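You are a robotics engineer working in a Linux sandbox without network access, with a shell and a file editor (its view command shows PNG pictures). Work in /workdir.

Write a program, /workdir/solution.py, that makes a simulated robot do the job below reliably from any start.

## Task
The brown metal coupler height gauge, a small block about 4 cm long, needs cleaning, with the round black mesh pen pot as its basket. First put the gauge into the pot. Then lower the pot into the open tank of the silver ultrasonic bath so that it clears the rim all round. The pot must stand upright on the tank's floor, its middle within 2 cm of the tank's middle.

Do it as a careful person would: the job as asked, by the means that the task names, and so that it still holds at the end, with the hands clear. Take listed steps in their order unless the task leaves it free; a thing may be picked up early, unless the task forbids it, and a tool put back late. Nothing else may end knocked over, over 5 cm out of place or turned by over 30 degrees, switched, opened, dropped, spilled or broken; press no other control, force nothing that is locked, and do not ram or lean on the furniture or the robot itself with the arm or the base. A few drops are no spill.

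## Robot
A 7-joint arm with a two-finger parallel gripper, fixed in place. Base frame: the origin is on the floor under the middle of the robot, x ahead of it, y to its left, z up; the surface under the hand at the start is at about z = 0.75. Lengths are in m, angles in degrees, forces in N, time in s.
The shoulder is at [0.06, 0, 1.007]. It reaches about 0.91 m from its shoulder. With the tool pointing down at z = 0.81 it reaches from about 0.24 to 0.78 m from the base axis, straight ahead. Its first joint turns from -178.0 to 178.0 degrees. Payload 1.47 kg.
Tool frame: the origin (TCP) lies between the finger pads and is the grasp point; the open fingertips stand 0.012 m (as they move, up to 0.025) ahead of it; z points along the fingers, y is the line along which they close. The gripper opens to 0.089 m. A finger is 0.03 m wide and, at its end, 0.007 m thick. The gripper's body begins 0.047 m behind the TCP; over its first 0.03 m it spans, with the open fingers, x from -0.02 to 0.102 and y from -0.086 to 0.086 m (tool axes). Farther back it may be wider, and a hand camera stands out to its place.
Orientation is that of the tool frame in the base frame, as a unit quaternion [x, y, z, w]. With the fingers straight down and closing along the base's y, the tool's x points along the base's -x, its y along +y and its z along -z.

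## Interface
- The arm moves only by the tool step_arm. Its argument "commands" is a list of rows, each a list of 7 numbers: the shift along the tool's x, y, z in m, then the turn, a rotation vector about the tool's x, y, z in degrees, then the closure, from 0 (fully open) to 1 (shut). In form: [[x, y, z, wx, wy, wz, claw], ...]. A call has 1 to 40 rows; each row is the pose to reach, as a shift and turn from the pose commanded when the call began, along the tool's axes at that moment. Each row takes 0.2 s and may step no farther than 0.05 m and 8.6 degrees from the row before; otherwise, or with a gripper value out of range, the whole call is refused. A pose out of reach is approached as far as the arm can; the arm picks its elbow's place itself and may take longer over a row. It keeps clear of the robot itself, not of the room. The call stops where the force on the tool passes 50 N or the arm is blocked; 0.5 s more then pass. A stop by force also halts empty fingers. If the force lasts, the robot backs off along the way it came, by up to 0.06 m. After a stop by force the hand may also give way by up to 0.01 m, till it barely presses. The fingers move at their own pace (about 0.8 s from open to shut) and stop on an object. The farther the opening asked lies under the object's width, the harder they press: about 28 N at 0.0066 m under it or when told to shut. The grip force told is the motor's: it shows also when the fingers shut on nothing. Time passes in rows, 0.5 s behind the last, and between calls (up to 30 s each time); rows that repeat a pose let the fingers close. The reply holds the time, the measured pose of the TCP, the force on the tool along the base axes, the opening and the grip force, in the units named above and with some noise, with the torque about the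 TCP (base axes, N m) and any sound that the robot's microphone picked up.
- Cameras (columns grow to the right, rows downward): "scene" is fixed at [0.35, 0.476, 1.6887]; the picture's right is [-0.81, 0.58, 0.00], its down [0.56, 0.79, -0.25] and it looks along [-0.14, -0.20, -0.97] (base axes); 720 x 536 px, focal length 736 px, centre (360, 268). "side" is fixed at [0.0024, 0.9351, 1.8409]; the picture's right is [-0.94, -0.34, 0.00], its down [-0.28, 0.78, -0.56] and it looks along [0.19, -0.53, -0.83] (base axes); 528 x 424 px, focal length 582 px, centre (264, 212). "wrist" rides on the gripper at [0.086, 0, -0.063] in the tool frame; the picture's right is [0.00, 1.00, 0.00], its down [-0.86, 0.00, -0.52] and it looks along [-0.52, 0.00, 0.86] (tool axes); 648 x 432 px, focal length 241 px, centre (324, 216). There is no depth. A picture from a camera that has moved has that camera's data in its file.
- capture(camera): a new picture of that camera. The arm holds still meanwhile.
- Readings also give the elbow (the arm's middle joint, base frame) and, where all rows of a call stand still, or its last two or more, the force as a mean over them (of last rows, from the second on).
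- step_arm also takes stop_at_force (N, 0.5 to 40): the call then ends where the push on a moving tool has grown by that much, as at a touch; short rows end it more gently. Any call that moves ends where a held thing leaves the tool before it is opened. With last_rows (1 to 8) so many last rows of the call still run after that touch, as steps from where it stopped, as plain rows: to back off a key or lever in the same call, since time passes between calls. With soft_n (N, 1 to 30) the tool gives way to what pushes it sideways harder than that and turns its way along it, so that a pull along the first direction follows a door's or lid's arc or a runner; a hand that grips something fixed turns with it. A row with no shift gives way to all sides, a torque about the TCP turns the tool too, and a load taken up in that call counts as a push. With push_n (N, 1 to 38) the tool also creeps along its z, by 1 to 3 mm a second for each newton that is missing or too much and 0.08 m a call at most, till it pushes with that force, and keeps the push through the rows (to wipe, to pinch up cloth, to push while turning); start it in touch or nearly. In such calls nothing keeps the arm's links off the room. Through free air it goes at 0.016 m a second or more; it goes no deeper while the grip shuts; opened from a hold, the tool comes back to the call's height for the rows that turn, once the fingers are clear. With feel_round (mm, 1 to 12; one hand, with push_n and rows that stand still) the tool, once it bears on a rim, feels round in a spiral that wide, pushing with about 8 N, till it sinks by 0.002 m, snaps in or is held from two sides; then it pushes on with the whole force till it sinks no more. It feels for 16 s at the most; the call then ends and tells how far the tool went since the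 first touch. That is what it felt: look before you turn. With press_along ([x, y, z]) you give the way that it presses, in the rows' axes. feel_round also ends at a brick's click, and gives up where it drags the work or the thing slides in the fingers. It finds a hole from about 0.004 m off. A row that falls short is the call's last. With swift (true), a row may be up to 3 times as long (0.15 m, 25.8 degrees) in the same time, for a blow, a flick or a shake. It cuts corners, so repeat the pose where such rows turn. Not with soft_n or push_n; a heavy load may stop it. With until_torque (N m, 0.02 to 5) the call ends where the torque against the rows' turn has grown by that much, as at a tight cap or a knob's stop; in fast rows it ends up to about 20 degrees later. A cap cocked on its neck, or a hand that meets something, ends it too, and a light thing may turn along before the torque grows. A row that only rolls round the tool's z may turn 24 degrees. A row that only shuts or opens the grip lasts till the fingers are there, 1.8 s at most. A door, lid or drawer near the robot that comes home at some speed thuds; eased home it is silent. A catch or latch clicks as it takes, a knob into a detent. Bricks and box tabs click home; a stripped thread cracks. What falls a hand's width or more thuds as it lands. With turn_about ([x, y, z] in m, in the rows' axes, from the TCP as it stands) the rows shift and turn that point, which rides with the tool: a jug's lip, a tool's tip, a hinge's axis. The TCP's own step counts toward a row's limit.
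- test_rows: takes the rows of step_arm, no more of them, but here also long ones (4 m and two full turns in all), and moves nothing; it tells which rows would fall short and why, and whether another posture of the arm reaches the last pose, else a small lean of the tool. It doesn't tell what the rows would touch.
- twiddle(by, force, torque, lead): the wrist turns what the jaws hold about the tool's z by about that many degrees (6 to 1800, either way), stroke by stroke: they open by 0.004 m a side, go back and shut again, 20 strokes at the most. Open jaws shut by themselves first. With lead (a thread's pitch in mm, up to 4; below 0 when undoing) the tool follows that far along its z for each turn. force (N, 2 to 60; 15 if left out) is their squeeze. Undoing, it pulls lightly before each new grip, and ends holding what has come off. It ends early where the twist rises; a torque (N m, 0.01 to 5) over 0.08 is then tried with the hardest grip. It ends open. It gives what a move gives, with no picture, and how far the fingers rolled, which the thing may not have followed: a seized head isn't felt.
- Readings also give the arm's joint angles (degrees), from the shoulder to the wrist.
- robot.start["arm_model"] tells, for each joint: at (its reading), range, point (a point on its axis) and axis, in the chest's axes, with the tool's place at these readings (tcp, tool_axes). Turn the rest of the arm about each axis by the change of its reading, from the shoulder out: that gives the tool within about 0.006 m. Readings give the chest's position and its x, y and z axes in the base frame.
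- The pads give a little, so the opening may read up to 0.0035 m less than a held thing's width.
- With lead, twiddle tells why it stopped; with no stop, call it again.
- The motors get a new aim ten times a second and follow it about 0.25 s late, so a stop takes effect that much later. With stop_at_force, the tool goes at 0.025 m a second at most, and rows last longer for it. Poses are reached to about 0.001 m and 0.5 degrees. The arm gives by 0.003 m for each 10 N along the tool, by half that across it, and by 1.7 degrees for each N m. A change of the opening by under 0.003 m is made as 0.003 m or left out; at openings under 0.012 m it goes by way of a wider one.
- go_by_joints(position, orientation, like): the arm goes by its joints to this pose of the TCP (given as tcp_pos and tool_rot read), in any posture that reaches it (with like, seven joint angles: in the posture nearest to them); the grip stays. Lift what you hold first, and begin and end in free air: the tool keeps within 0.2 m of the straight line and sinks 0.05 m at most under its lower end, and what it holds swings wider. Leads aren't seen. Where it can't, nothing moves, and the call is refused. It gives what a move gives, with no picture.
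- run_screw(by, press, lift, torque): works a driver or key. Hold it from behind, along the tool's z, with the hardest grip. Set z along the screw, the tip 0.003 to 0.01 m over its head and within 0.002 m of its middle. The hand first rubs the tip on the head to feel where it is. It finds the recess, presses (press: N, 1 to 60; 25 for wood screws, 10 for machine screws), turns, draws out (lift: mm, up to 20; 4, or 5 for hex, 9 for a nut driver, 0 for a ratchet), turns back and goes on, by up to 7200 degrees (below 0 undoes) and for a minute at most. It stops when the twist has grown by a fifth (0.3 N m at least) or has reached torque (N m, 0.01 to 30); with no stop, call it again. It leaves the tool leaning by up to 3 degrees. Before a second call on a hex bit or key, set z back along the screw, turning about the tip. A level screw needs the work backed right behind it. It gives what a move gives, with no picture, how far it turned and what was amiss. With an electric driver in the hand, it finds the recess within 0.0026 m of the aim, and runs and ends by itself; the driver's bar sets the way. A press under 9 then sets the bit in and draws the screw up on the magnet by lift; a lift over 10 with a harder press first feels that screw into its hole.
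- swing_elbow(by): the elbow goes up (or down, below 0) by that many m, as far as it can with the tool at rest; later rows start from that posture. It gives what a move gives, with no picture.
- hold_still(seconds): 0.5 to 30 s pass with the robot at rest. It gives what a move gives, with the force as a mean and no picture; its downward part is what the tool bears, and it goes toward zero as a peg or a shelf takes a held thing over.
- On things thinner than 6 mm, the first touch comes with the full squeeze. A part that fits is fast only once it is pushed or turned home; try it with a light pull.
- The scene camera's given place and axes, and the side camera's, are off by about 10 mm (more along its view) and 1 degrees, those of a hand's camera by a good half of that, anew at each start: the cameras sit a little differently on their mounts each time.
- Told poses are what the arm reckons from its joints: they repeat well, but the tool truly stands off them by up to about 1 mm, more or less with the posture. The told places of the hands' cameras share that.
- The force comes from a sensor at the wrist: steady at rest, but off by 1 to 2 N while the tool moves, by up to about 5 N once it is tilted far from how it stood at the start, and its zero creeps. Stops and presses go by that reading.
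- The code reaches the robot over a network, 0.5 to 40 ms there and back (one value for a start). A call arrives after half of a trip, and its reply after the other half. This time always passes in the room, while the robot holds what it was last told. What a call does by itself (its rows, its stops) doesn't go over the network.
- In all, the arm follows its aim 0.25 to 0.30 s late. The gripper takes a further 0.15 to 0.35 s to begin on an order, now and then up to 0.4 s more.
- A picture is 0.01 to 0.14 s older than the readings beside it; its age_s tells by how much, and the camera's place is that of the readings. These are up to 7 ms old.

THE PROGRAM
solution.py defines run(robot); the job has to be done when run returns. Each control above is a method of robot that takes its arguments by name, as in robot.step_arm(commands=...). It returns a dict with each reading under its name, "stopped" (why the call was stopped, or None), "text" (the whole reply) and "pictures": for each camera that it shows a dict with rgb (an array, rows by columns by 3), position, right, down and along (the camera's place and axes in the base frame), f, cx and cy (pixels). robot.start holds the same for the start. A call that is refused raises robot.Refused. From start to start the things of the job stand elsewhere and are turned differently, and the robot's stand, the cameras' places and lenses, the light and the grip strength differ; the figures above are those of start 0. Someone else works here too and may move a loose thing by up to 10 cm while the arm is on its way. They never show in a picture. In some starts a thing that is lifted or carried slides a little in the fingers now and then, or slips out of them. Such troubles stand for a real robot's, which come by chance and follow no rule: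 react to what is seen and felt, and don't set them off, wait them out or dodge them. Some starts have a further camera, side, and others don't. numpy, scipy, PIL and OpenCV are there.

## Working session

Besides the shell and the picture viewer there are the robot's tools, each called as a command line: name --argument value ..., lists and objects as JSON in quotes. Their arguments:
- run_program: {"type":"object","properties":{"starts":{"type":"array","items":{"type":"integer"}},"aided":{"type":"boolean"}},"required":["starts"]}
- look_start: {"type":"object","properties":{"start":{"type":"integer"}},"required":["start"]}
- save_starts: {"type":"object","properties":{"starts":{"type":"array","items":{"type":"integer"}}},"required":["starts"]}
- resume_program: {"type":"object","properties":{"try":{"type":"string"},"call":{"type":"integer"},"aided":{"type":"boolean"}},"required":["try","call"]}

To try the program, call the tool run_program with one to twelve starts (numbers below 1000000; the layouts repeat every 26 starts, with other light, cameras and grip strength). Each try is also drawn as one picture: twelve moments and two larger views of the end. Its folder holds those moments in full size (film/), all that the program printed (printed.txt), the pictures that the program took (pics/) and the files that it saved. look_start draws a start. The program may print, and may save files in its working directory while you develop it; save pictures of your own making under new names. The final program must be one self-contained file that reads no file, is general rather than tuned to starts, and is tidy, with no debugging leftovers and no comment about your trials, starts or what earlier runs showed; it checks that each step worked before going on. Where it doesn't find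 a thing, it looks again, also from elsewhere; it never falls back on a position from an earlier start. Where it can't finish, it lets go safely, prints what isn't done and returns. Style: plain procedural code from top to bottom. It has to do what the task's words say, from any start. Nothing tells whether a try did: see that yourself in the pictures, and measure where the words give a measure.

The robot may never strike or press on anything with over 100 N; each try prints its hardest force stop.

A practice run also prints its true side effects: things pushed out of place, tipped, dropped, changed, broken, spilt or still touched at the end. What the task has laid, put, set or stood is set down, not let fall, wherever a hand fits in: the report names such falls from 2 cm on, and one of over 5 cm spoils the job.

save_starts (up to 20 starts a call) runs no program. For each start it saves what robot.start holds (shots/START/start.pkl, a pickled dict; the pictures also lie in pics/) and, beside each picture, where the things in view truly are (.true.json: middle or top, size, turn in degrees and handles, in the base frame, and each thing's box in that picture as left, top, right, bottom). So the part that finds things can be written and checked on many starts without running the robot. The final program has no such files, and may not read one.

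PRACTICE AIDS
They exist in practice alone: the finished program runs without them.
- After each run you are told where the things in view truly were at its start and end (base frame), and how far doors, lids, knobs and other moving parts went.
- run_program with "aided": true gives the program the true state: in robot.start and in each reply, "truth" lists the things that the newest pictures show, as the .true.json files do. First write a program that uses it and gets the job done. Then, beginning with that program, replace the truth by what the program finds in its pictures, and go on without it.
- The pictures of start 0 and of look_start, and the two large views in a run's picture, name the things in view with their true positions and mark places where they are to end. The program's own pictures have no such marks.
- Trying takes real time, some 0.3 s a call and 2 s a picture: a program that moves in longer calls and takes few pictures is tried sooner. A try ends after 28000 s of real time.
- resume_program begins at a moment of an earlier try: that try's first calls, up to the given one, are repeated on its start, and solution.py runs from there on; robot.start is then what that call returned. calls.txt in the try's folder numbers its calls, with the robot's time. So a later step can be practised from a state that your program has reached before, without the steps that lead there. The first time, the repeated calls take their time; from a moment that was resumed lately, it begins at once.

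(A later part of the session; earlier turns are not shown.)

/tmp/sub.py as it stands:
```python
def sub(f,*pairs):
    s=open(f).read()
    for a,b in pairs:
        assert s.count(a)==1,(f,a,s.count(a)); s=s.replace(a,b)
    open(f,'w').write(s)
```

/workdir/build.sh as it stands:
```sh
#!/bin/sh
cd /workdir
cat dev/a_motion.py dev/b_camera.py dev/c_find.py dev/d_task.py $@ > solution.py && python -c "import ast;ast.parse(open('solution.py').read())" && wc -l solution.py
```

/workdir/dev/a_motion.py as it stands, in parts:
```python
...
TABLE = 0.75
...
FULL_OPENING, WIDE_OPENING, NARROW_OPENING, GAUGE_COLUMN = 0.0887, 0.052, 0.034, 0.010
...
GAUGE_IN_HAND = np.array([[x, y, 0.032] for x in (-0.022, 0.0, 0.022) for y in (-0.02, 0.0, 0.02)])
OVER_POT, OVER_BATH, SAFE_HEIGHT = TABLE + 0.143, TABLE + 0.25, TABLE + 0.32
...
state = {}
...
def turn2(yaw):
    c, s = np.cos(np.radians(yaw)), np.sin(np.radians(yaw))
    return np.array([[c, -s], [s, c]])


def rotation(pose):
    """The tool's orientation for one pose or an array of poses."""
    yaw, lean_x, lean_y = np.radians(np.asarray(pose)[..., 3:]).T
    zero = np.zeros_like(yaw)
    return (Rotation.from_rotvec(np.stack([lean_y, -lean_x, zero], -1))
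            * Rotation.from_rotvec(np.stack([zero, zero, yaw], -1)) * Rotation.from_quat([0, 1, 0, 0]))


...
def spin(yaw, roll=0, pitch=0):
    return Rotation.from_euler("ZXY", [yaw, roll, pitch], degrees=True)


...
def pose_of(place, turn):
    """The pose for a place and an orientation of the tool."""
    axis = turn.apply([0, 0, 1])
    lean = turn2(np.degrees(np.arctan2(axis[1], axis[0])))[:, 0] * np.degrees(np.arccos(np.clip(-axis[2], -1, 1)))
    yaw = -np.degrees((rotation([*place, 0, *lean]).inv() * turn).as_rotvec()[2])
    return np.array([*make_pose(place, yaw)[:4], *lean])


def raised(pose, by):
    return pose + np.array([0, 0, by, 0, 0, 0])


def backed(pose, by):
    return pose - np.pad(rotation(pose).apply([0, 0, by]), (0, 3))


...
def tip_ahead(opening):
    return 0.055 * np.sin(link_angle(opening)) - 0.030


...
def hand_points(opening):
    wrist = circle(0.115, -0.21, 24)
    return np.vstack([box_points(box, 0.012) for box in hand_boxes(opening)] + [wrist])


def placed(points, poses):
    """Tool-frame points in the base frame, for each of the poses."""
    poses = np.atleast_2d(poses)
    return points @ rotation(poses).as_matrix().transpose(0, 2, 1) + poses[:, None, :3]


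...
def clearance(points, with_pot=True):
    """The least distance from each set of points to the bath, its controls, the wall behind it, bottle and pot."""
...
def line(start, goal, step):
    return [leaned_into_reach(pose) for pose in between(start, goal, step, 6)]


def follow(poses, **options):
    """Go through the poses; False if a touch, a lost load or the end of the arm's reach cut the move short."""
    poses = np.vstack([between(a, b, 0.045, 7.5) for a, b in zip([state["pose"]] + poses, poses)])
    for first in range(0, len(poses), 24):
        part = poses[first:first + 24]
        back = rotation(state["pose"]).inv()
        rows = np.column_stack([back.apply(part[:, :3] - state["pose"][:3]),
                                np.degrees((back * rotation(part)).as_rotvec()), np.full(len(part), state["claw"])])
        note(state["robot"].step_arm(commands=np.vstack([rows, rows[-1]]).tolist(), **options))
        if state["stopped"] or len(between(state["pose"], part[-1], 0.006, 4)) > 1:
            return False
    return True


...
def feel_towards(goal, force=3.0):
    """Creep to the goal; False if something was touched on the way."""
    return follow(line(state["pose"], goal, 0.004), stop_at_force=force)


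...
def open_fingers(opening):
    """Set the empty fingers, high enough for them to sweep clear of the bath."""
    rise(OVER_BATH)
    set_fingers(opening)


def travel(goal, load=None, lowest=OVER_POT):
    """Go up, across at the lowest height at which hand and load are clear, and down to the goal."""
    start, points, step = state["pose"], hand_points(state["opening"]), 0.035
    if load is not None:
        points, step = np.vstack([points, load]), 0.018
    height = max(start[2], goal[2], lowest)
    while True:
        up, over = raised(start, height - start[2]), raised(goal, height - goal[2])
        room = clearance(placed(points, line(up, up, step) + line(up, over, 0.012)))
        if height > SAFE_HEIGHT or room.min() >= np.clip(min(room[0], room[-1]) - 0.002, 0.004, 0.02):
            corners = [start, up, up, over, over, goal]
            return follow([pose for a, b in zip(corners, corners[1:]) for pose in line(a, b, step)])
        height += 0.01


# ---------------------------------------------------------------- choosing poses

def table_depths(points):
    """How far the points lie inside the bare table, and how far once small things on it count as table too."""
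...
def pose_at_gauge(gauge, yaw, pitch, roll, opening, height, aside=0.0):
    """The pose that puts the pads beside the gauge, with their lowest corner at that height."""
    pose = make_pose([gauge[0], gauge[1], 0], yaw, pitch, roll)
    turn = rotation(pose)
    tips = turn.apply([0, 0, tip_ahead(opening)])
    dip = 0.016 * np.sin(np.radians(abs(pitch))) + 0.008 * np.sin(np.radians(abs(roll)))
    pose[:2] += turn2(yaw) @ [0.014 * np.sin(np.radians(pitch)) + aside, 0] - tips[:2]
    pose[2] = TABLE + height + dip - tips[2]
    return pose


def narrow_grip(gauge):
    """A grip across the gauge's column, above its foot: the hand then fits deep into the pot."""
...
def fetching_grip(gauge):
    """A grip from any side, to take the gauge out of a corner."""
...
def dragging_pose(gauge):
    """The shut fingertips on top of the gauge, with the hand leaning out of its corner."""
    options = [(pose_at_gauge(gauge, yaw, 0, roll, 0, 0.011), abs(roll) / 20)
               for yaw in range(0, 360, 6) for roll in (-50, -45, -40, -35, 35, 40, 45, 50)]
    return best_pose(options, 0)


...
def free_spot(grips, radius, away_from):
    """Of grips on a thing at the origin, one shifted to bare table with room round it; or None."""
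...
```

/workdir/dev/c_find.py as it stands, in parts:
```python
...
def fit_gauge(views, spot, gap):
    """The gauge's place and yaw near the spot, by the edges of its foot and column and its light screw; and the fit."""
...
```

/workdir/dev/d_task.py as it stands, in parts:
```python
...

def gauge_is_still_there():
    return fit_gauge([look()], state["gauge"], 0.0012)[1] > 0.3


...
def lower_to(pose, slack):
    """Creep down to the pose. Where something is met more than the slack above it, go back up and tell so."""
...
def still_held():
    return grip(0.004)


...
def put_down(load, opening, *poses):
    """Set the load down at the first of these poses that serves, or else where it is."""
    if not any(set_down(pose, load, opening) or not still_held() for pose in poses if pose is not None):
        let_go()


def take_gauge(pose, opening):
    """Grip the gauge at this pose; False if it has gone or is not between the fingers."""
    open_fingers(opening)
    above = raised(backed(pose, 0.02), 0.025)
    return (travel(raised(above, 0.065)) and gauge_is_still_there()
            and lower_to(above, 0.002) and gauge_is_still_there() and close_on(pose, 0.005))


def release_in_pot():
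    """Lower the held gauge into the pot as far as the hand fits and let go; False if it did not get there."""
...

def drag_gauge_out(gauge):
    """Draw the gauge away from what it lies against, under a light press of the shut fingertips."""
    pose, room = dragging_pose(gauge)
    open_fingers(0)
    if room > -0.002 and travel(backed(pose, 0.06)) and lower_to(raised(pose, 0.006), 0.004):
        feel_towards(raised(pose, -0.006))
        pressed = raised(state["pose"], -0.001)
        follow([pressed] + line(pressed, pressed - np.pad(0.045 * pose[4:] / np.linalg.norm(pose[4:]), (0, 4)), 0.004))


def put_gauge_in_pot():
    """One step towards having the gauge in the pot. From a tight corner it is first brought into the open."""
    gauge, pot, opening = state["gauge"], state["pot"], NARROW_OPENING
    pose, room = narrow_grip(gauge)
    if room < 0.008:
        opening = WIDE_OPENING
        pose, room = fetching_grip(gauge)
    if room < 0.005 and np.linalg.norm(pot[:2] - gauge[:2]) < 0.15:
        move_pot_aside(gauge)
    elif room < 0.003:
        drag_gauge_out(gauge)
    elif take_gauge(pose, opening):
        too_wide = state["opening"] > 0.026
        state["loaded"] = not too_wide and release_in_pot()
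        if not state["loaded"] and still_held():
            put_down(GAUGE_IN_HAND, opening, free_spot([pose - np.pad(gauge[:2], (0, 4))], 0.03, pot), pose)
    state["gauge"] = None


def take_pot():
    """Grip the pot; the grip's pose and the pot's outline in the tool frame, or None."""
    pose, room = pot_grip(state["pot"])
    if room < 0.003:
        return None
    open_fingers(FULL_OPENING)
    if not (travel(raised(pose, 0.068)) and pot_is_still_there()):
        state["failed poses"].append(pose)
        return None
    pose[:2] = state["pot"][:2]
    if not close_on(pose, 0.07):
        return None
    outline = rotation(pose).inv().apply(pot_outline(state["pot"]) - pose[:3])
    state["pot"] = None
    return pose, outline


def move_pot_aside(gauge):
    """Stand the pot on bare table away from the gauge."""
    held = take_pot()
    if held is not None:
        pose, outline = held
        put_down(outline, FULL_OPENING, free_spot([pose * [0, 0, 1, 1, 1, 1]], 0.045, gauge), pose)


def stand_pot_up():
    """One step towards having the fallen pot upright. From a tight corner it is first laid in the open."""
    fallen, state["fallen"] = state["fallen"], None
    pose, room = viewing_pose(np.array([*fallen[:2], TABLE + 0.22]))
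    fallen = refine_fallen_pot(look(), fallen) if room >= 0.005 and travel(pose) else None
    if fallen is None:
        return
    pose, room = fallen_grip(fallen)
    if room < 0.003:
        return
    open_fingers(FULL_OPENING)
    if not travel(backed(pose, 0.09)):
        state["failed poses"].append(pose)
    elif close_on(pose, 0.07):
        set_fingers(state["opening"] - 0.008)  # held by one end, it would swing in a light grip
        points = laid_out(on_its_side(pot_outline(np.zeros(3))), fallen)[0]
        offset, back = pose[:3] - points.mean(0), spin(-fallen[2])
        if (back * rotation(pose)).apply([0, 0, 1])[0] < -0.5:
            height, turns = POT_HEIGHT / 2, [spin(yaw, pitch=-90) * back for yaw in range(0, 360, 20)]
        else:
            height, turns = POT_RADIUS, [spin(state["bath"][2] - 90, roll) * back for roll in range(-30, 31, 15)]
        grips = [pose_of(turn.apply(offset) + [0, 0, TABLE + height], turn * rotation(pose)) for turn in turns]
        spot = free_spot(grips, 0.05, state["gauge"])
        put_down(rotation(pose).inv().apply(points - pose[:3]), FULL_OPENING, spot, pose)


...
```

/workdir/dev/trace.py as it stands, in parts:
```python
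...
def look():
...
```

```bash
cd /workdir; cat > /tmp/e.py <<'EOF'
exec(open('/tmp/sub.py').read())
s=open('dev/d_task.py').read()
a=s.index('def drag_gauge_out'); b=s.index('def take_pot')
s=s[:a]+'''def drag_gauge_out(gauge):
    """Draw the gauge away from a wall under the shut fingertips; False if it is at none or they do not get to it."""
    pose, room = dragging_pose(gauge)
    if room < -0.004 or clearance(np.array([[*gauge[:2], TABLE]]), with_pot=False) > 0.03:
        return False
    open_fingers(0)
    if not (travel(backed(pose, 0.05)) and lower_to(raised(pose, 0.006), 0.004)):
        return False
    feel_towards(raised(pose, -0.006))
    start, outwards = state["pose"], np.pad(-pose[4:] / np.linalg.norm(pose[4:]), (0, 4))
    follow([start] * 8 + line(start, start + 0.028 * outwards, 0.002),
           push_n=6, press_along=rotation(start).inv().apply([0, 0, -1]).tolist())
    return True


def put_gauge_in_pot():
    """One step towards having the gauge in the pot. From a tight corner it is first brought into the open."""
    gauge, pot, opening = state["gauge"], state["pot"], NARROW_OPENING
    state["gauge"] = None
    pose, room = narrow_grip(gauge)
    if room < 0.008:
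        opening = WIDE_OPENING
        pose, room = fetching_grip(gauge)
    if room < 0.007 and drag_gauge_out(gauge):
        return
    if room < 0.005 and np.linalg.norm(pot[:2] - gauge[:2]) < 0.15:
        move_pot_aside(gauge)
    elif room > -0.002 and take_gauge(gauge, pose, opening):
        too_wide = state["opening"] > 0.026
        state["loaded"] = not too_wide and release_in_pot()
        if not state["loaded"] and still_held():
            put_down(GAUGE_IN_HAND, opening, free_spot([pose - np.pad(gauge[:2], (0, 4))], 0.03, pot), pose)


'''+s[b:]
open('dev/d_task.py','w').write(s)
sub('dev/d_task.py',
('''def gauge_is_still_there():
    return fit_gauge([look()], state["gauge"], 0.0012)[1] > 0.3''','''def gauge_is_still_there(gauge):
    return fit_gauge([look()], gauge, 0.0012)[1] > 0.3'''),
('def take_gauge(pose, opening):','def take_gauge(gauge, pose, opening):'),
('''raised(above, 0.065)) and gauge_is_still_there()
            and lower_to(above, 0.002) and gauge_is_still_there() and''','''raised(above, 0.065)) and gauge_is_still_there(gauge)
            and lower_to(above, 0.002) and gauge_is_still_there(gauge) and'''))
sub('dev/a_motion.py',
('''    dip = 0.016 * np.sin(np.radians(abs(pitch))) + 0.008 * np.sin(np.radians(abs(roll)))
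    pose[:2] += turn2(yaw) @ [0.014 * np.sin(np.radians(pitch)) + aside, 0] - tips[:2]
    pose[2] = TABLE + height + dip - tips[2]
''','''    slant = np.sin(np.radians([pitch, roll]))
    pose[:2] += turn2(yaw) @ (slant * [0.014, 0.007] + [aside, 0]) - tips[:2]
    pose[2] = TABLE + height + np.abs(slant) @ [0.016, 0.008] - tips[2]
'''),
('''    turn = rotation(pose)
    tips = turn.apply([0, 0, tip_ahead(opening)])
''','''    tips = rotation(pose).apply([0, 0, tip_ahead(opening)])
'''))
s=open('dev/a_motion.py').read()
a=s.index('def travel('); b=s.index('# ---------------------------------------------------------------- choosing poses')
s=s[:a]+'''def travel(goal, load=None, lowest=OVER_POT):
    """Go up, across at the lowest height at which hand and load are clear, and down to the goal.
    A load is rather taken round the bath than over it."""
    start, points, step, detours = state["pose"], hand_points(state["opening"]), 0.035, (0,)
    if load is not None:
        points, step, detours = np.vstack([points, load]), 0.018, (0, 0.04, 0.08)
    height = max(start[2], goal[2], lowest)
    while True:
        up, over = raised(start, height - start[2]), raised(goal, height - goal[2])
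        for detour in detours:
            via = (up + over) / 2 - [detour, 0, 0, 0, 0, 0]
            room = clearance(placed(points, route([up, up, via, over], 0.012)))
            if height > SAFE_HEIGHT or room.min() >= np.clip(min(room[0], room[-1]) - 0.002, 0.004, 0.02):
                return follow(route([start, up, up, via, over, over, goal], step))
        height += 0.01


'''+s[b:]
s=s.replace('''def follow(poses, **options):''','''def route(corners, step):
    return [pose for start, goal in zip(corners, corners[1:]) for pose in line(start, goal, step)]


def follow(poses, **options):''')
open('dev/a_motion.py','w').write(s)
EOF
python /tmp/e.py; ./build.sh dev/trace.py; grep -n "def line" -A8 dev/a_motion.py
```

```text
1107 solution.py
203:def line(start, goal, step):
204-    return [leaned_into_reach(pose) for pose in between(start, goal, step, 6)]
205-
206-
207-def route(corners, step):
208-    return [pose for start, goal in zip(corners, corners[1:]) for pose in line(start, goal, step)]
209-
210-
211-def follow(poses, **options):
```

resume_program --try "047_start90" --call 57 --aided true

```text
start 90: the program ran to its end; ended at 648 s after 237 calls; force stops 0; side effects: none; picture: runs/051_start90/film.png
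truly, at the start (base frame, m): brown height gauge middle [0.398, 0.669, 0.756], turned 148.0 degrees; pen pot middle [0.34, 0.396, 0.799], turned 169.0 degrees; bath top [0.497, 0.465, 0.81], turned -90.0 degrees; track rubber middle [-0.08, 0.46, 0.76], turned -75.0 degrees; wheelset middle [0.134, 0.465, 0.768], turned -59.0 degrees; wheelset middle [0.144, 0.524, 0.768], turned -102.0 degrees; wheelset middle [0.136, 0.542, 0.768], turned -86.0 degrees; flat wagon middle [0.21, 0.42, 0.772], turned -90.0 degrees; goods van middle [0.21, 0.57, 0.787], turned -90.0 degrees; open wagon middle [0.06, 0.68, 0.785], turned -90.0 degrees
truly, at the end (base frame, m): brown height gauge middle [0.512, 0.468, 0.82], turned -178.0 degrees; pen pot middle [0.497, 0.466, 0.859], turned 167.0 degrees; bath top [0.497, 0.465, 0.81], turned -90.0 degrees; ultrasonic bath middle [0.497, 0.465, 0.84], turned -90.0 degrees; ultrasonic bath timer knob middle [0.401, 0.431, 0.782], turned to 0.0 degrees (shut 0.0, open 270.0); ultrasonic bath power button middle [0.407, 0.37, 0.776], slid to -0.0 (shut 0.0, open 0.002); ultrasonic bath plug middle [0.677, 0.59, 0.86], turned -90.0 degrees; wash bottle middle [0.529, 0.655, 0.855], turned 180.0 degrees; ultrasonic bath cord middle [0.639, 0.584, 0.774]; throttle plug middle [0.677, 0.7, 0.86], turned -90.0 degrees; flat wagon middle [0.21, 0.42, 0.772], turned -90.0 degrees; goods van middle [0.21, 0.57, 0.787], turned -90.0 degrees; throttle cord middle [0.475, 0.741, 0.761]
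truly, parts that move: ultrasonic bath timer knob turns from 0 (shut) to 270 (open) degrees: 0 at the start, 0 to 0 on the way, 0 at the end; ultrasonic bath power button slides from 0 (shut) to 2 (open) mm: -0 at the start, -0 to -0 on the way, -0 at the end; label printer power button slides from 0 (shut) to 2 (open) mm: -0 at the start, -0 to -0 on the way, -0 at the end; throttle power key slides from 0 (shut) to 2 (open) mm: -0 at the start, -0 to -0 on the way, -0 at the end; direction slider slides from 0 (shut) to 18 (open) mm: 18 at the start, 18 to 18 on the way, 18 at the end; speed knob turns from 0 (shut) to 270 (open) degrees: 0 at the start, 0 to 0 on the way, 0 at the end
slip at [0.371, 0.602, 0.93, -189.839, 54.334, -9.341] ['put_gauge_in_pot']
slip at [0.37, 0.603, 0.841, -186.073, 54.556, -5.996] ['put_gauge_in_pot']
slip at [0.34, 0.396, 0.902, -0.115, 0.115, -0.0] ['lower_pot_into_tank']
Done: the gauge is in the pot, and the pot stands in the middle of the tank.
```

```bash
cd /workdir; grep -v -E "find_bottle|find_bath|find_pot|locate|holds" runs/051_start90/trace.txt | cut -c1-170 | head -70
```

```text
  find_gauge [0.398, 0.592, -93.0] | t141 [0.27, 0.44, 1.101, -169.788, 0.114, 0.01] 0.034 F 0.0 j [46, 19, -1, 55] 
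  travel True | t151 [0.276, 0.378, 0.944, -164.933, 14.567, 3.781] 0.034 F 0.2 j [46, 18, -11, 56] 
      truth g [0.397, 0.589, 0.756] -93.0 0 p [0.34, 0.396, 0.799] 0
look_into_pot {..} | t151 [0.276, 0.378, 0.944, -164.933, 14.567, 3.781] 0.034 F 0.2 j [46, 18, -11, 56] 
  narrow_grip ([0.398, 0.592, 0.779, -85.0, 0.0, 0.0],-0.014) | t151 [0.276, 0.378, 0.944, -164.933, 14.567, 3.781] 0.034 F 0.2 j [46, 18, -11, 56] 
  fetching_grip ([0.379, 0.592, 0.777, -183.0, 57.921, -3.035],0.001) | t151 [0.276, 0.378, 0.944, -164.933, 14.567, 3.781] 0.034 F 0.2 j [46, 18, -11, 56] 
    dragging_pose ([0.385, 0.592, 0.784, -90.0, 45.0, -0.0],0.003) | t151 [0.276, 0.378, 0.944, -164.933, 14.567, 3.781] 0.034 F 0.2 j [46, 18, -11, 56] 
    travel True | t162 [0.35, 0.591, 0.819, -89.912, 44.972, 0.118] 0.0 F 22.2 j [62, 18, -71, 29] 
    lower_to True | t165 [0.385, 0.592, 0.791, -89.912, 44.972, 0.118] 0.0 F 22.5 j [60, 16, -73, 28] 
   STOP stopped in row 5: the force on the tool changed by as much as was asked; the commanded pose now lies [0.386, 0.592, 0.783, -90.0, 45.003, -0.083] [-0.9, -0.2, 0.6
  drag_gauge_out True | t172 [0.362, 0.593, 0.771, -90.176, 45.439, 0.097] 0.0 F 22.3 j [63, 16, -74, 32] 
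put_gauge_in_pot None | t172 [0.362, 0.593, 0.771, -90.176, 45.439, 0.097] 0.0 F 22.3 j [63, 16, -74, 32] 
  travel True | t176 [0.338, 0.328, 0.941, -90.163, -0.466, 14.954] 0.0 F 22.8 j [31, 14, 20, -58] 
      truth g [0.394, 0.59, 0.756] -92.0 0 p [0.34, 0.396, 0.799] 0
look_into_pot {..} | t176 [0.338, 0.328, 0.941, -90.163, -0.466, 14.954] 0.0 F 22.8 j [31, 14, 20, -58] 
  find_gauge [0.395, 0.592, -93.0] | t199 [0.27, 0.441, 1.1, -169.673, 0.135, -0.218] 0.034 F 0.1 j [54, 11, -1, 55] 
  narrow_grip ([0.395, 0.592, 0.779, -85.0, 0.0, 0.0],-0.014) | t199 [0.27, 0.441, 1.1, -169.673, 0.135, -0.218] 0.034 F 0.1 j [54, 11, -1, 55] 
  fetching_grip ([0.376, 0.593, 0.777, -183.0, 57.921, -3.035],0.003) | t199 [0.27, 0.441, 1.1, -169.673, 0.135, -0.218] 0.034 F 0.1 j [54, 11, -1, 55] 
    dragging_pose ([0.382, 0.592, 0.784, -90.0, 45.0, -0.0],0.005) | t199 [0.27, 0.441, 1.1, -169.673, 0.135, -0.218] 0.034 F 0.1 j [54, 11, -1, 55] 
    travel True | t216 [0.347, 0.592, 0.819, -90.0, 45.078, 0.0] 0.0 F 22.7 j [70, 7, -64, 27] 
    lower_to True | t220 [0.382, 0.592, 0.79, -90.0, 45.078, 0.0] 0.0 F 22.6 j [68, 5, -66, 27] 
   STOP stopped in row 4: the force on the tool changed by as much as was asked; the commanded pose now lies [0.382, 0.594, 0.783, -89.912, 45.184, 0.118] [-1.4, -0.7, 1.
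  drag_gauge_out True | t226 [0.357, 0.594, 0.77, -90.264, 45.621, 0.228] 0.0 F 22.7 j [71, 5, -67, 31] 
put_gauge_in_pot None | t226 [0.357, 0.594, 0.77, -90.264, 45.621, 0.228] 0.0 F 22.7 j [71, 5, -67, 31] 
  travel True | t231 [0.339, 0.33, 0.942, -89.918, -0.335, 14.782] 0.0 F 22.2 j [43, 3, 16, -55] 
      truth g [0.391, 0.593, 0.756] -92.0 0 p [0.34, 0.396, 0.799] 0
look_into_pot {..} | t231 [0.339, 0.33, 0.942, -89.918, -0.335, 14.782] 0.0 F 22.2 j [43, 3, 16, -55] 
  find_gauge [0.391, 0.596, -92.5] | t254 [0.27, 0.44, 1.101, -169.673, -0.093, -0.239] 0.034 F 0.0 j [65, -1, 0, 54] 
  narrow_grip ([0.391, 0.596, 0.779, -76.5, 0.0, 0.0],-0.013) | t254 [0.27, 0.44, 1.101, -169.673, -0.093, -0.239] 0.034 F 0.0 j [65, -1, 0, 54] 
  fetching_grip ([0.372, 0.596, 0.777, -182.5, 57.945, -2.53],0.005) | t254 [0.27, 0.44, 1.101, -169.673, -0.093, -0.239] 0.034 F 0.0 j [65, -1, 0, 54] 
    dragging_pose ([0.378, 0.596, 0.784, -90.0, 45.0, -0.0],0.009) | t254 [0.27, 0.44, 1.101, -169.673, -0.093, -0.239] 0.034 F 0.0 j [65, -1, 0, 54] 
    travel True | t272 [0.344, 0.594, 0.819, -90.0, 45.152, -0.249] 0.0 F 22.5 j [80, -5, -56, 24] 
    lower_to True | t275 [0.379, 0.596, 0.791, -90.263, 44.897, 0.063] 0.0 F 22.7 j [77, -6, -57, 24] 
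   STOP stopped in row 5: the force on the tool changed by as much as was asked; the commanded pose now lies [0.378, 0.596, 0.783, -90.175, 45.078, -0.069] [-0.5, -0.5, 0
  drag_gauge_out True | t282 [0.353, 0.596, 0.771, -90.439, 45.408, -0.008] 0.0 F 22.6 j [80, -6, -58, 28] 
put_gauge_in_pot None | t282 [0.353, 0.596, 0.771, -90.439, 45.408, -0.008] 0.0 F 22.6 j [80, -6, -58, 28] 
  travel True | t286 [0.338, 0.33, 0.941, -89.837, -0.265, 14.873] 0.0 F 22.8 j [55, -9, 12, -52] 
      truth g [0.384, 0.595, 0.756] -90.0 0 p [0.34, 0.396, 0.799] 0
look_into_pot {..} | t286 [0.338, 0.33, 0.941, -89.837, -0.265, 14.873] 0.0 F 22.8 j [55, -9, 12, -52] 
  find_gauge [0.385, 0.598, -89.5] | t309 [0.27, 0.44, 1.1, -169.092, -0.228, -0.022] 0.034 F 0.1 j [81, -17, 1, 53] 
  narrow_grip ([0.381, 0.6, 0.784, -253.5, 14.7, -14.419],-0.008) | t309 [0.27, 0.44, 1.1, -169.092, -0.228, -0.022] 0.034 F 0.1 j [81, -17, 1, 53] 
  fetching_grip ([0.371, 0.6, 0.778, -191.5, 53.896, -10.965],0.008) | t309 [0.27, 0.44, 1.1, -169.092, -0.228, -0.022] 0.034 F 0.1 j [81, -17, 1, 53] 
    travel True | t324 [0.354, 0.603, 0.878, -191.254, 53.737, -11.041] 0.052 F 0.1 j [96, -25, -41, 111] 
      truth g [0.384, 0.595, 0.756] -90.0 0 p [0.34, 0.396, 0.799] 0
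    gauge_is_still_there True | t324 [0.354, 0.603, 0.878, -191.254, 53.737, -11.041] 0.052 F 0.1 j [96, -25, -41, 111] 
    lower_to True | t328 [0.355, 0.604, 0.815, -191.524, 54.098, -10.846] 0.052 F 0.0 j [96, -26, -40, 115] 
      truth g [0.384, 0.595, 0.756] -90.0 0 p [0.34, 0.396, 0.799] 0
    gauge_is_still_there True | t328 [0.355, 0.604, 0.815, -191.524, 54.098, -10.846] 0.052 F 0.0 j [96, -26, -40, 115] 
      lower_to True | t332 [0.371, 0.6, 0.778, -191.395, 54.115, -10.787] 0.052 F 0.1 j [94, -26, -40, 117] 
      grip True | t335 [0.371, 0.6, 0.778, -191.524, 54.098, -10.846] 0.0356 F 9.9 j [94, -26, -40, 117] 
    close_on True | t335 [0.371, 0.6, 0.778, -191.524, 54.098, -10.846] 0.0356 F 9.9 j [94, -26, -40, 117] 
  take_gauge True | t335 [0.371, 0.6, 0.778, -191.524, 54.098, -10.846] 0.0356 F 9.9 j [94, -26, -40, 117] 
  grip True | t338 [0.371, 0.6, 0.778, -191.524, 54.098, -10.846] 0.0356 F 9.6 j [94, -26, -40, 117] 
  free_spot None | t338 [0.371, 0.6, 0.778, -191.524, 54.098, -10.846] 0.0356 F 9.6 j [94, -26, -40, 117] 
      travel True | t342 [0.372, 0.601, 0.893, -191.37, 53.67, -11.083] 0.0356 F 9.9 j [95, -26, -40, 109] 
   STOP stopped in row 7: the force on the tool changed by as much as was asked; the commanded pose now lies [0.371, 0.601, 0.778, -191.254, 53.724, -11.159] [-0.6, -0.4,
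    set_down True | t353 [0.37, 0.6, 0.893, -191.254, 53.724, -11.159] 0.0516 F 0.0 j [95, -26, -40, 109] 
  put_down None | t353 [0.37, 0.6, 0.893, -191.254, 53.724, -11.159] 0.0516 F 0.0 j [95, -26, -40, 109] 
put_gauge_in_pot None | t353 [0.37, 0.6, 0.893, -191.254, 53.724, -11.159] 0.0516 F 0.0 j [95, -26, -40, 109] 
  travel True | t356 [0.275, 0.413, 0.944, -195.426, 14.789, -3.859] 0.0516 F 0.0 j [90, -21, -18, 94] 
      truth g [0.384, 0.597, 0.756] -88.0 0 p [0.34, 0.396, 0.799] 0
look_into_pot {..} | t356 [0.275, 0.413, 0.944, -195.426, 14.789, -3.859] 0.0516 F 0.0 j [90, -21, -18, 94] 
  find_gauge [0.385, 0.6, -88.0] | t385 [0.269, 0.441, 1.1, -169.559, 0.125, -0.104] 0.0336 F 0.1 j [54, 11, -1, 55] 
  narrow_grip ([0.381, 0.601, 0.783, -252.0, 13.219, -8.323],-0.006) | t385 [0.269, 0.441, 1.1, -169.559, 0.125, -0.104] 0.0336 F 0.1 j [54, 11, -1, 55] 
  fetching_grip ([0.371, 0.602, 0.778, -190.0, 54.164, -9.551],0.008) | t385 [0.269, 0.441, 1.1, -169.559, 0.125, -0.104] 0.0336 F 0.1 j [54, 11, -1, 55] 
    travel True | t400 [0.355, 0.605, 0.878, -190.214, 54.112, -9.736] 0.0516 F 0.0 j [77, 4, -62, 118] 
      truth g [0.384, 0.597, 0.756] -88.0 0 p [0.34, 0.396, 0.799] 0
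    gauge_is_still_there True | t400 [0.355, 0.605, 0.878, -190.214, 54.112, -9.736] 0.0516 F 0.0 j [77, 4, -62, 118] 
    lower_to True | t404 [0.354, 0.604, 0.815, -189.699, 54.196, -9.26] 0.0516 F 0.0 j [78, 3, -64, 123] 
      truth g [0.384, 0.597, 0.756] -88.0 0 p [0.34, 0.396, 0.799] 0
```

```bash
cd /workdir; cat > /tmp/e.py <<'EOF'
exec(open('/tmp/sub.py').read())
sub('dev/a_motion.py',
('''def raised(pose, by):''','''def swung(pose, middle, turn, to):
    """The pose after the thing that it grips has been turned about its middle and brought to another place."""
    return pose_of(turn.apply(pose[:3] - middle) + to, turn * rotation(pose))


def raised(pose, by):'''))
sub('dev/d_task.py',
('''            put_down(GAUGE_IN_HAND, opening, free_spot([pose - np.pad(gauge[:2], (0, 4))], 0.03, pot), pose)
''','''            grips = [swung(pose, gauge * [1, 1, 0], spin(yaw), 0) for yaw in range(0, 360, 30)]
            put_down(GAUGE_IN_HAND, opening, free_spot(grips, 0.03, pot), pose)
'''),
('''        offset, back = pose[:3] - points.mean(0), spin(-fallen[2])
''','''        back = spin(-fallen[2])
'''),
('''[pose_of(turn.apply(offset) + [0, 0, TABLE + height], turn * rotation(pose)) for turn in turns]''','''[swung(pose, points.mean(0), turn, [0, 0, TABLE + height]) for turn in turns]'''))
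EOF
python /tmp/e.py; ./build.sh dev/trace.py; grep -n -E " 3(0[0-9])\.[0-9]" runs/051_start90/calls.txt | tail -3;  grep -v -E "find_bottle|find_bath|find_pot|locate|holds" runs/051_start90/trace.txt | grep -E "_grip|free_spot|STOP|truth|grip " | cut -c1-150 | sed -n '30,70p' | uniq
```

```text
1113 solution.py
140:140 306.1 s capture
141:141 309.3 s step_arm
142:142 309.3 s capture
   STOP stopped in row 15: the held thing left the tool; the commanded pose is now the measured one [0.371, 0.602, 0.93, -189.839, 54.334, -9.341] [-1
    grip False | t418 [0.371, 0.602, 0.929, -189.828, 54.181, -9.32] 0.0 F 21.8 j [77, 3, -60, 113] 
      truth g [0.385, 0.599, 0.756] -72.0 0 p [0.34, 0.396, 0.799] 0
  narrow_grip ([0.381, 0.603, 0.784, -56.0, 14.211, -12.127],-0.001) | t449 [0.27, 0.44, 1.1, -170.016, 0.124, -0.104] 0.034 F 0.0 j [70, -5, 0, 54] 
  fetching_grip ([0.37, 0.602, 0.778, -186.0, 54.699, -5.749],0.010) | t449 [0.27, 0.44, 1.1, -170.016, 0.124, -0.104] 0.034 F 0.0 j [70, -5, 0, 54] 
      truth g [0.385, 0.599, 0.756] -72.0 0 p [0.34, 0.396, 0.799] 0
      grip True | t475 [0.367, 0.604, 0.781, -186.718, 54.523, -6.063] 0.0104 F 9.3 j [84, -10, -58, 123] 
   STOP stopped in row 4: the held thing left the tool; the commanded pose is now the measured one [0.37, 0.603, 0.841, -186.073, 54.556, -5.996] [-0.
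  grip False | t478 [0.37, 0.603, 0.841, -186.073, 54.556, -5.996] 0.0 F 20.8 j [84, -10, -57, 118] 
      truth g [0.388, 0.6, 0.756] -24.0 0 p [0.34, 0.396, 0.799] 0
  narrow_grip ([0.382, 0.6, 0.784, -32.0, 20.564, -1.058],0.002) | t508 [0.27, 0.44, 1.1, -169.788, -0.01, 0.114] 0.034 F 0.1 j [84, -20, 1, 54] 
  fetching_grip ([0.373, 0.602, 0.778, -186.0, 54.699, -5.749],0.007) | t508 [0.27, 0.44, 1.1, -169.788, -0.01, 0.114] 0.034 F 0.1 j [84, -20, 1, 54] 
      truth g [0.388, 0.6, 0.756] -24.0 0 p [0.34, 0.396, 0.799] 0
      grip True | t532 [0.374, 0.603, 0.78, -186.087, 55.197, -5.56] 0.0104 F 12.0 j [96, -29, -42, 117] 
      truth g [0.352, 0.395, 0.866] -178.0 60 p [0.34, 0.396, 0.799] 0
      truth g [0.356, 0.397, 0.76] -176.0 0 p [0.34, 0.396, 0.799] 0
    pot_grip ([0.341, 0.394, 0.827, 0.0, 0.0, 0.0],0.012) | t559 [0.357, 0.331, 0.945, -75.081, -3.925, 14.324] 0.0176 F 0.0 j [52, -9, 16, -71] 
      truth g [0.356, 0.397, 0.76] -176.0 0 p [0.34, 0.396, 0.799] 0
      grip True | t575 [0.34, 0.394, 0.827, 0.0, 0.115, -0.115] 0.0784 F 11.3 j [64, -9, 3, -128] 
   STOP stopped in row 5: the held thing left the tool; the commanded pose is now the measured one [0.34, 0.396, 0.902, -0.115, 0.115, -0.0] [0.4, 0.4
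  grip False | t578 [0.341, 0.396, 0.902, -0.115, 0.114, -0.115] 0.0 F 23.5 j [63, -9, 1, -126] 
      truth g [0.349, 0.396, 0.76] -178.0 0 p [0.334, 0.394, 0.799] 0
    pot_grip ([0.334, 0.394, 0.827, -0.25, 0.0, 0.0],0.019) | t608 [0.269, 0.378, 0.945, -164.933, 14.485, 3.538] 0.034 F 0.0 j [72, -6, -18, 62] 
      truth g [0.349, 0.396, 0.76] -178.0 0 p [0.334, 0.394, 0.799] 0
      grip True | t627 [0.334, 0.394, 0.826, -0.344, 0.229, -0.001] 0.078 F 12.2 j [80, -26, 10, -131] 
      truth g [0.512, 0.468, 0.983] -177.0 1 p [0.497, 0.466, 1.022] 1
   STOP stopped in row 13: the force on the tool changed by as much as was asked; the commanded pose now lie [0.497, 0.466, 0.886, 0.229, 0.115, 0.0] 
      truth g [0.512, 0.468, 0.82] -178.0 0 p [0.497, 0.466, 0.859] 0
```

```bash
cd /workdir; for r in runs/0[1-5]*; do grep -h "slip at" $r/printed.txt 2>/dev/null | sed "s|^|$(basename $r) |"; done > /tmp/slips.txt; wc -l /tmp/slips.txt; grep lower_pot /tmp/slips.txt | awk '{print $6}' | tr -d ',' | sort -n | tr '\n' ' '; echo; grep put_gauge /tmp/slips.txt | awk '{print $6}' | tr -d ',' | sort -n | tr '\n' ' '; echo; grep -h "left the tool" runs/0[1-5]*/trace.txt | grep -o "STOP stopped in row [0-9]*" | awk '{print $5}' | sort -n | uniq -c | awk '{printf "%s:%s ",$2,$1}'; grep lower_pot /tmp/slips.txt | awk '$6+0>0.95'
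```

```text
114 /tmp/slips.txt
0.893 0.899 0.901 0.902 0.904 0.906 0.906 0.906 0.908 0.909 0.914 0.919 0.921 0.922 0.923 0.94 0.952 0.957 0.959 0.963 0.965 0.97 0.979 0.979 1.013 1.018 1.045 
0.82 0.824 0.833 0.835 0.838 0.839 0.839 0.839 0.841 0.843 0.843 0.843 0.846 0.846 0.846 0.847 0.847 0.848 0.848 0.849 0.849 0.85 0.851 0.852 0.853 0.855 0.856 0.856 0.858 0.859 0.859 0.86 0.86 0.861 0.862 0.862 0.869 0.869 0.87 0.87 0.872 0.881 0.882 0.892 0.892 0.892 0.893 0.893 0.893 0.893 0.893 0.893 0.894 0.894 0.894 0.894 0.894 0.897 0.9 0.91 0.912 0.917 0.93 0.982 0.995 
4:19 5:40 6:13 7:9 8:7 9:6 10:1 11:1 12:2 13:1 15:3 17:1 19:5 20:1 21:2 22:2 23:1 013_start33 slip at [0.289, 0.346, 1.013, 0.802, 0.344, 0.002] ['lower_pot_into_tank']
013_start34 slip at [0.288, 0.405, 0.963, 0.344, -0.228, -0.23] ['lower_pot_into_tank']
023_start49 slip at [0.242, 0.676, 0.952, -140.592, 0.807, 2.846] ['lower_pot_into_tank']
025_start14 slip at [0.384, 0.437, 1.045, -87.407, -0.083, 0.079] ['lower_pot_into_tank']
028_start55 slip at [0.319, 0.44, 0.957, 0.0, 0.0, 0.458] ['lower_pot_into_tank']
028_start55 slip at [0.294, 0.545, 0.979, 0.115, -0.0, 0.115] ['lower_pot_into_tank']
028_start59 slip at [0.29, 0.343, 1.018, -29.493, 6.246, -3.304] ['lower_pot_into_tank']
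030_start70 slip at [0.233, 0.445, 0.965, -2.979, 0.115, -0.003] ['lower_pot_into_tank']
041_start79 slip at [0.261, 0.53, 0.959, -0.115, 0.115, 0.344] ['lower_pot_into_tank']
044_start55 slip at [0.335, 0.508, 0.979, 0.917, -0.003, 0.344] ['lower_pot_into_tank']
047_start82 slip at [0.291, 0.413, 0.97, -0.23, 7.11, -0.129] ['lower_pot_into_tank']
```

resume_program --try "051_start90" --call 142 --aided true

```text
start 90: the program ran to its end; ended at 759 s after 202 calls; force stops 0; side effects: none; picture: runs/052_start90/film.png
truly, at the start (base frame, m): brown height gauge middle [0.398, 0.669, 0.756], turned 148.0 degrees; pen pot middle [0.34, 0.396, 0.799], turned 169.0 degrees; bath top [0.497, 0.465, 0.81], turned -90.0 degrees; track rubber middle [-0.08, 0.46, 0.76], turned -75.0 degrees; wheelset middle [0.134, 0.465, 0.768], turned -59.0 degrees; wheelset middle [0.144, 0.524, 0.768], turned -102.0 degrees; wheelset middle [0.136, 0.542, 0.768], turned -86.0 degrees; flat wagon middle [0.21, 0.42, 0.772], turned -90.0 degrees; goods van middle [0.21, 0.57, 0.787], turned -90.0 degrees; open wagon middle [0.06, 0.68, 0.785], turned -90.0 degrees
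truly, at the end (base frame, m): brown height gauge middle [0.479, 0.47, 0.82], turned -10.0 degrees; pen pot middle [0.495, 0.465, 0.859], turned 165.0 degrees; bath top [0.497, 0.465, 0.81], turned -90.0 degrees; ultrasonic bath middle [0.497, 0.465, 0.84], turned -90.0 degrees; ultrasonic bath timer knob middle [0.401, 0.431, 0.782], turned to 0.0 degrees (shut 0.0, open 270.0); ultrasonic bath power button middle [0.407, 0.37, 0.776], slid to -0.0 (shut 0.0, open 0.002); ultrasonic bath plug middle [0.677, 0.59, 0.86], turned -90.0 degrees; wash bottle middle [0.529, 0.655, 0.855], turned 180.0 degrees; ultrasonic bath cord middle [0.639, 0.584, 0.774]; throttle plug middle [0.677, 0.7, 0.86], turned -90.0 degrees; flat wagon middle [0.21, 0.42, 0.772], turned -90.0 degrees; goods van middle [0.21, 0.57, 0.787], turned -90.0 degrees; throttle cord middle [0.475, 0.741, 0.761]
truly, parts that move: ultrasonic bath timer knob turns from 0 (shut) to 270 (open) degrees: 0 at the start, 0 to 0 on the way, 0 at the end; ultrasonic bath power button slides from 0 (shut) to 2 (open) mm: -0 at the start, -0 to -0 on the way, -0 at the end; label printer power button slides from 0 (shut) to 2 (open) mm: -0 at the start, -0 to -0 on the way, -0 at the end; throttle power key slides from 0 (shut) to 2 (open) mm: -0 at the start, -0 to -0 on the way, -0 at the end; direction slider slides from 0 (shut) to 18 (open) mm: 18 at the start, 18 to 18 on the way, 18 at the end; speed knob turns from 0 (shut) to 270 (open) degrees: 0 at the start, 0 to 0 on the way, 0 at the end
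slip at [0.37, 0.6, 0.777, -191.768, 53.667, -11.277] ['put_gauge_in_pot']
slip at [0.372, 0.586, 0.856, -15.405, 19.21, -4.923] ['put_gauge_in_pot']
slip at [0.341, 0.396, 1.008, 0.115, -0.229, 0.114] ['lower_pot_into_tank']
Done: the gauge is in the pot, and the pot stands in the middle of the tank.
```

```bash
cd /workdir; grep -E "_grip|free_spot|STOP|truth|grip |drag|SHORT" runs/052_start90/trace.txt | cut -c1-150 | uniq | head -40
```

```text
      truth g [0.384, 0.595, 0.756] -90.0 0 p [0.34, 0.396, 0.799] 0
  narrow_grip ([0.381, 0.6, 0.784, -253.5, 14.7, -14.419],-0.008) | t346 [0.275, 0.379, 0.945, -165.162, 14.451, 3.852] 0.0344 F 0.1 j [84, -18, -21, 
  fetching_grip ([0.371, 0.6, 0.778, -191.5, 53.896, -10.965],0.008) | t346 [0.275, 0.379, 0.945, -165.162, 14.451, 3.852] 0.0344 F 0.1 j [84, -18, -2
      truth g [0.384, 0.595, 0.756] -90.0 0 p [0.34, 0.396, 0.799] 0
   STOP stopped in row 2: the held thing left the tool; the commanded pose is now the measured one [0.37, 0.6, 0.777, -191.768, 53.667, -11.277] [-0.6
      grip False | t362 [0.37, 0.6, 0.777, -191.768, 53.667, -11.277] 0.0 F 21.9 j [88, -16, -48, 120] stopped in row 2: the held thing left th
      truth g [0.4, 0.584, 0.756] -72.0 0 p [0.34, 0.396, 0.799] 0
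  narrow_grip ([0.399, 0.587, 0.779, -253.5, 0.0, 0.0],-0.014) | t398 [0.27, 0.441, 1.1, -169.673, -0.01, 0.114] 0.034 F 0.1 j [68, -4, 0, 54] 
  fetching_grip ([0.38, 0.587, 0.777, -181.5, 57.98, -1.518],-0.001) | t398 [0.27, 0.441, 1.1, -169.673, -0.01, 0.114] 0.034 F 0.1 j [68, -4, 0, 54] 
    dragging_pose ([0.386, 0.587, 0.784, -90.0, 45.0, -0.0],0.001) | t398 [0.27, 0.441, 1.1, -169.673, -0.01, 0.114] 0.034 F 0.1 j [68, -4, 0, 54] 
   STOP stopped in row 4: the force on the tool changed by as much as was asked; the commanded pose now lies [0.387, 0.587, 0.783, -89.912, 44.822, 0.
  drag_gauge_out True | t426 [0.359, 0.587, 0.775, -90.0, 44.791, 0.083] 0.0 F 21.4 j [78, -5, -59, 28] 
      truth g [0.389, 0.583, 0.756] -73.0 0 p [0.34, 0.396, 0.799] 0
  narrow_grip ([0.386, 0.588, 0.783, -56.0, 10.065, -14.923],-0.011) | t453 [0.27, 0.44, 1.101, -169.559, 0.021, -0.228] 0.034 F 0.0 j [80, -16, 0, 54
  fetching_grip ([0.374, 0.586, 0.778, -180.0, 55.0, -0.0],0.004) | t453 [0.27, 0.44, 1.101, -169.559, 0.021, -0.228] 0.034 F 0.0 j [80, -16, 0, 54] 
    dragging_pose ([0.377, 0.586, 0.785, -90.0, 40.0, -0.0],0.010) | t453 [0.27, 0.44, 1.101, -169.559, 0.021, -0.228] 0.034 F 0.0 j [80, -16, 0, 54] 
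   STOP stopped in row 4: the force on the tool changed by as much as was asked; the commanded pose now lies [0.377, 0.586, 0.784, -89.914, 40.022, 0.
  drag_gauge_out True | t480 [0.348, 0.586, 0.772, -90.0, 40.049, 0.0] 0.0 F 22.8 j [86, -17, -43, 19] 
      truth g [0.381, 0.582, 0.756] -74.0 0 p [0.34, 0.396, 0.799] 0
  narrow_grip ([0.377, 0.587, 0.784, -244.0, 16.879, -11.795],-0.005) | t508 [0.27, 0.44, 1.1, -169.559, 0.0, 0.0] 0.034 F 0.2 j [54, 11, 0, 54] 
  fetching_grip ([0.378, 0.585, 0.778, 0.0, 20.0, 0.0],0.007) | t508 [0.27, 0.44, 1.1, -169.559, 0.0, 0.0] 0.034 F 0.2 j [54, 11, 0, 54] 
    dragging_pose ([0.37, 0.586, 0.785, -96.0, 39.781, -4.181],0.017) | t508 [0.27, 0.44, 1.1, -169.559, 0.0, 0.0] 0.034 F 0.2 j [54, 11, 0, 54] 
   STOP stopped in row 4: the force on the tool changed by as much as was asked; the commanded pose now lies [0.37, 0.586, 0.784, -96.207, 39.602, -4.
  drag_gauge_out True | t535 [0.342, 0.589, 0.773, -95.781, 39.893, -3.67] 0.0 F 22.7 j [69, 8, -59, 29] 
      truth g [0.374, 0.582, 0.756] -75.0 0 p [0.34, 0.396, 0.799] 0
  narrow_grip ([0.371, 0.586, 0.784, -59.0, 13.557, -12.854],-0.000) | t562 [0.27, 0.441, 1.101, -169.092, -0.25, 0.206] 0.034 F 0.1 j [64, 0, 0, 54] 
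  fetching_grip ([0.371, 0.585, 0.778, -15.0, 19.319, -5.176],0.010) | t562 [0.27, 0.441, 1.101, -169.092, -0.25, 0.206] 0.034 F 0.1 j [64, 0, 0, 54] 
      truth g [0.374, 0.582, 0.756] -75.0 0 p [0.34, 0.396, 0.799] 0
      grip True | t593 [0.372, 0.585, 0.781, -14.928, 19.237, -4.727] 0.0108 F 9.9 j [63, 6, -31, -80] 
   STOP stopped in row 5: the held thing left the tool; the commanded pose is now the measured one [0.372, 0.586, 0.856, -15.405, 19.21, -4.923] [-0.2
  grip False | t596 [0.371, 0.586, 0.856, -15.405, 19.195, -5.037] 0.0 F 23.2 j [62, 8, -29, -83] 
      truth g [0.367, 0.578, 0.756] -5.0 0 p [0.34, 0.396, 0.799] 0
  narrow_grip ([0.361, 0.579, 0.783, -5.0, 17.932, -1.569],0.019) | t622 [0.269, 0.44, 1.1, -169.673, 0.135, -0.218] 0.034 F 0.0 j [59, 6, 0, 55] 
      truth g [0.367, 0.578, 0.756] -5.0 0 p [0.34, 0.396, 0.799] 0
      grip True | t651 [0.361, 0.578, 0.783, -5.105, 17.902, -1.374] 0.0108 F 9.7 j [58, 12, -34, -86] 
      truth g [0.338, 0.397, 0.867] 0.0 18 p [0.34, 0.396, 0.799] 0
      truth g [0.324, 0.396, 0.76] 1.0 0 p [0.34, 0.396, 0.799] 0
    pot_grip ([0.341, 0.395, 0.827, 0.0, 0.0, 0.0],0.011) | t669 [0.357, 0.332, 0.945, -74.919, -3.672, 14.109] 0.018 F 0.0 j [25, 18, 20, -75] 
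      truth g [0.324, 0.396, 0.76] 1.0 0 p [0.34, 0.396, 0.799] 0
      grip True | t686 [0.34, 0.395, 0.827, 0.0, 0.115, 0.115] 0.0784 F 12.0 j [37, 18, -7, -120] 
```

```bash
cd /workdir; cat > /tmp/e.py <<'EOF'
exec(open('/tmp/sub.py').read())
sub('dev/d_task.py',
('''    if room < 0.007 and drag_gauge_out(gauge):''','''    if (room < 0.007 or np.linalg.norm(pose[4:]) > 45) and drag_gauge_out(gauge):'''))
EOF
python /tmp/e.py; ./build.sh; awk 'length>125{print FILENAME": "FNR": "length}' solution.py; python -m pyflakes solution.py 2>&1 | head; grep -n "#" solution.py; ./build.sh dev/trace.py
```

```text
1075 solution.py
python3.13: No module named pyflakes
28:# The bench lies ahead and to the left of the robot. A survey pose is its offset from the bench's
29:# middle, its height, the hand's turn from the arm's bearing and its pitch.
39:# ---------------------------------------------------------------- geometry
191:# ---------------------------------------------------------------- moving
290:# ---------------------------------------------------------------- choosing poses
407:# ---------------------------------------------------------------- the hand's camera
507:# ---------------------------------------------------------------- finding things
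761:# ---------------------------------------------------------------- looking round
833:# ---------------------------------------------------------------- handling
991:        set_fingers(state["opening"] - 0.008)  # held by one end, it would swing in a light grip
1113 solution.py
```

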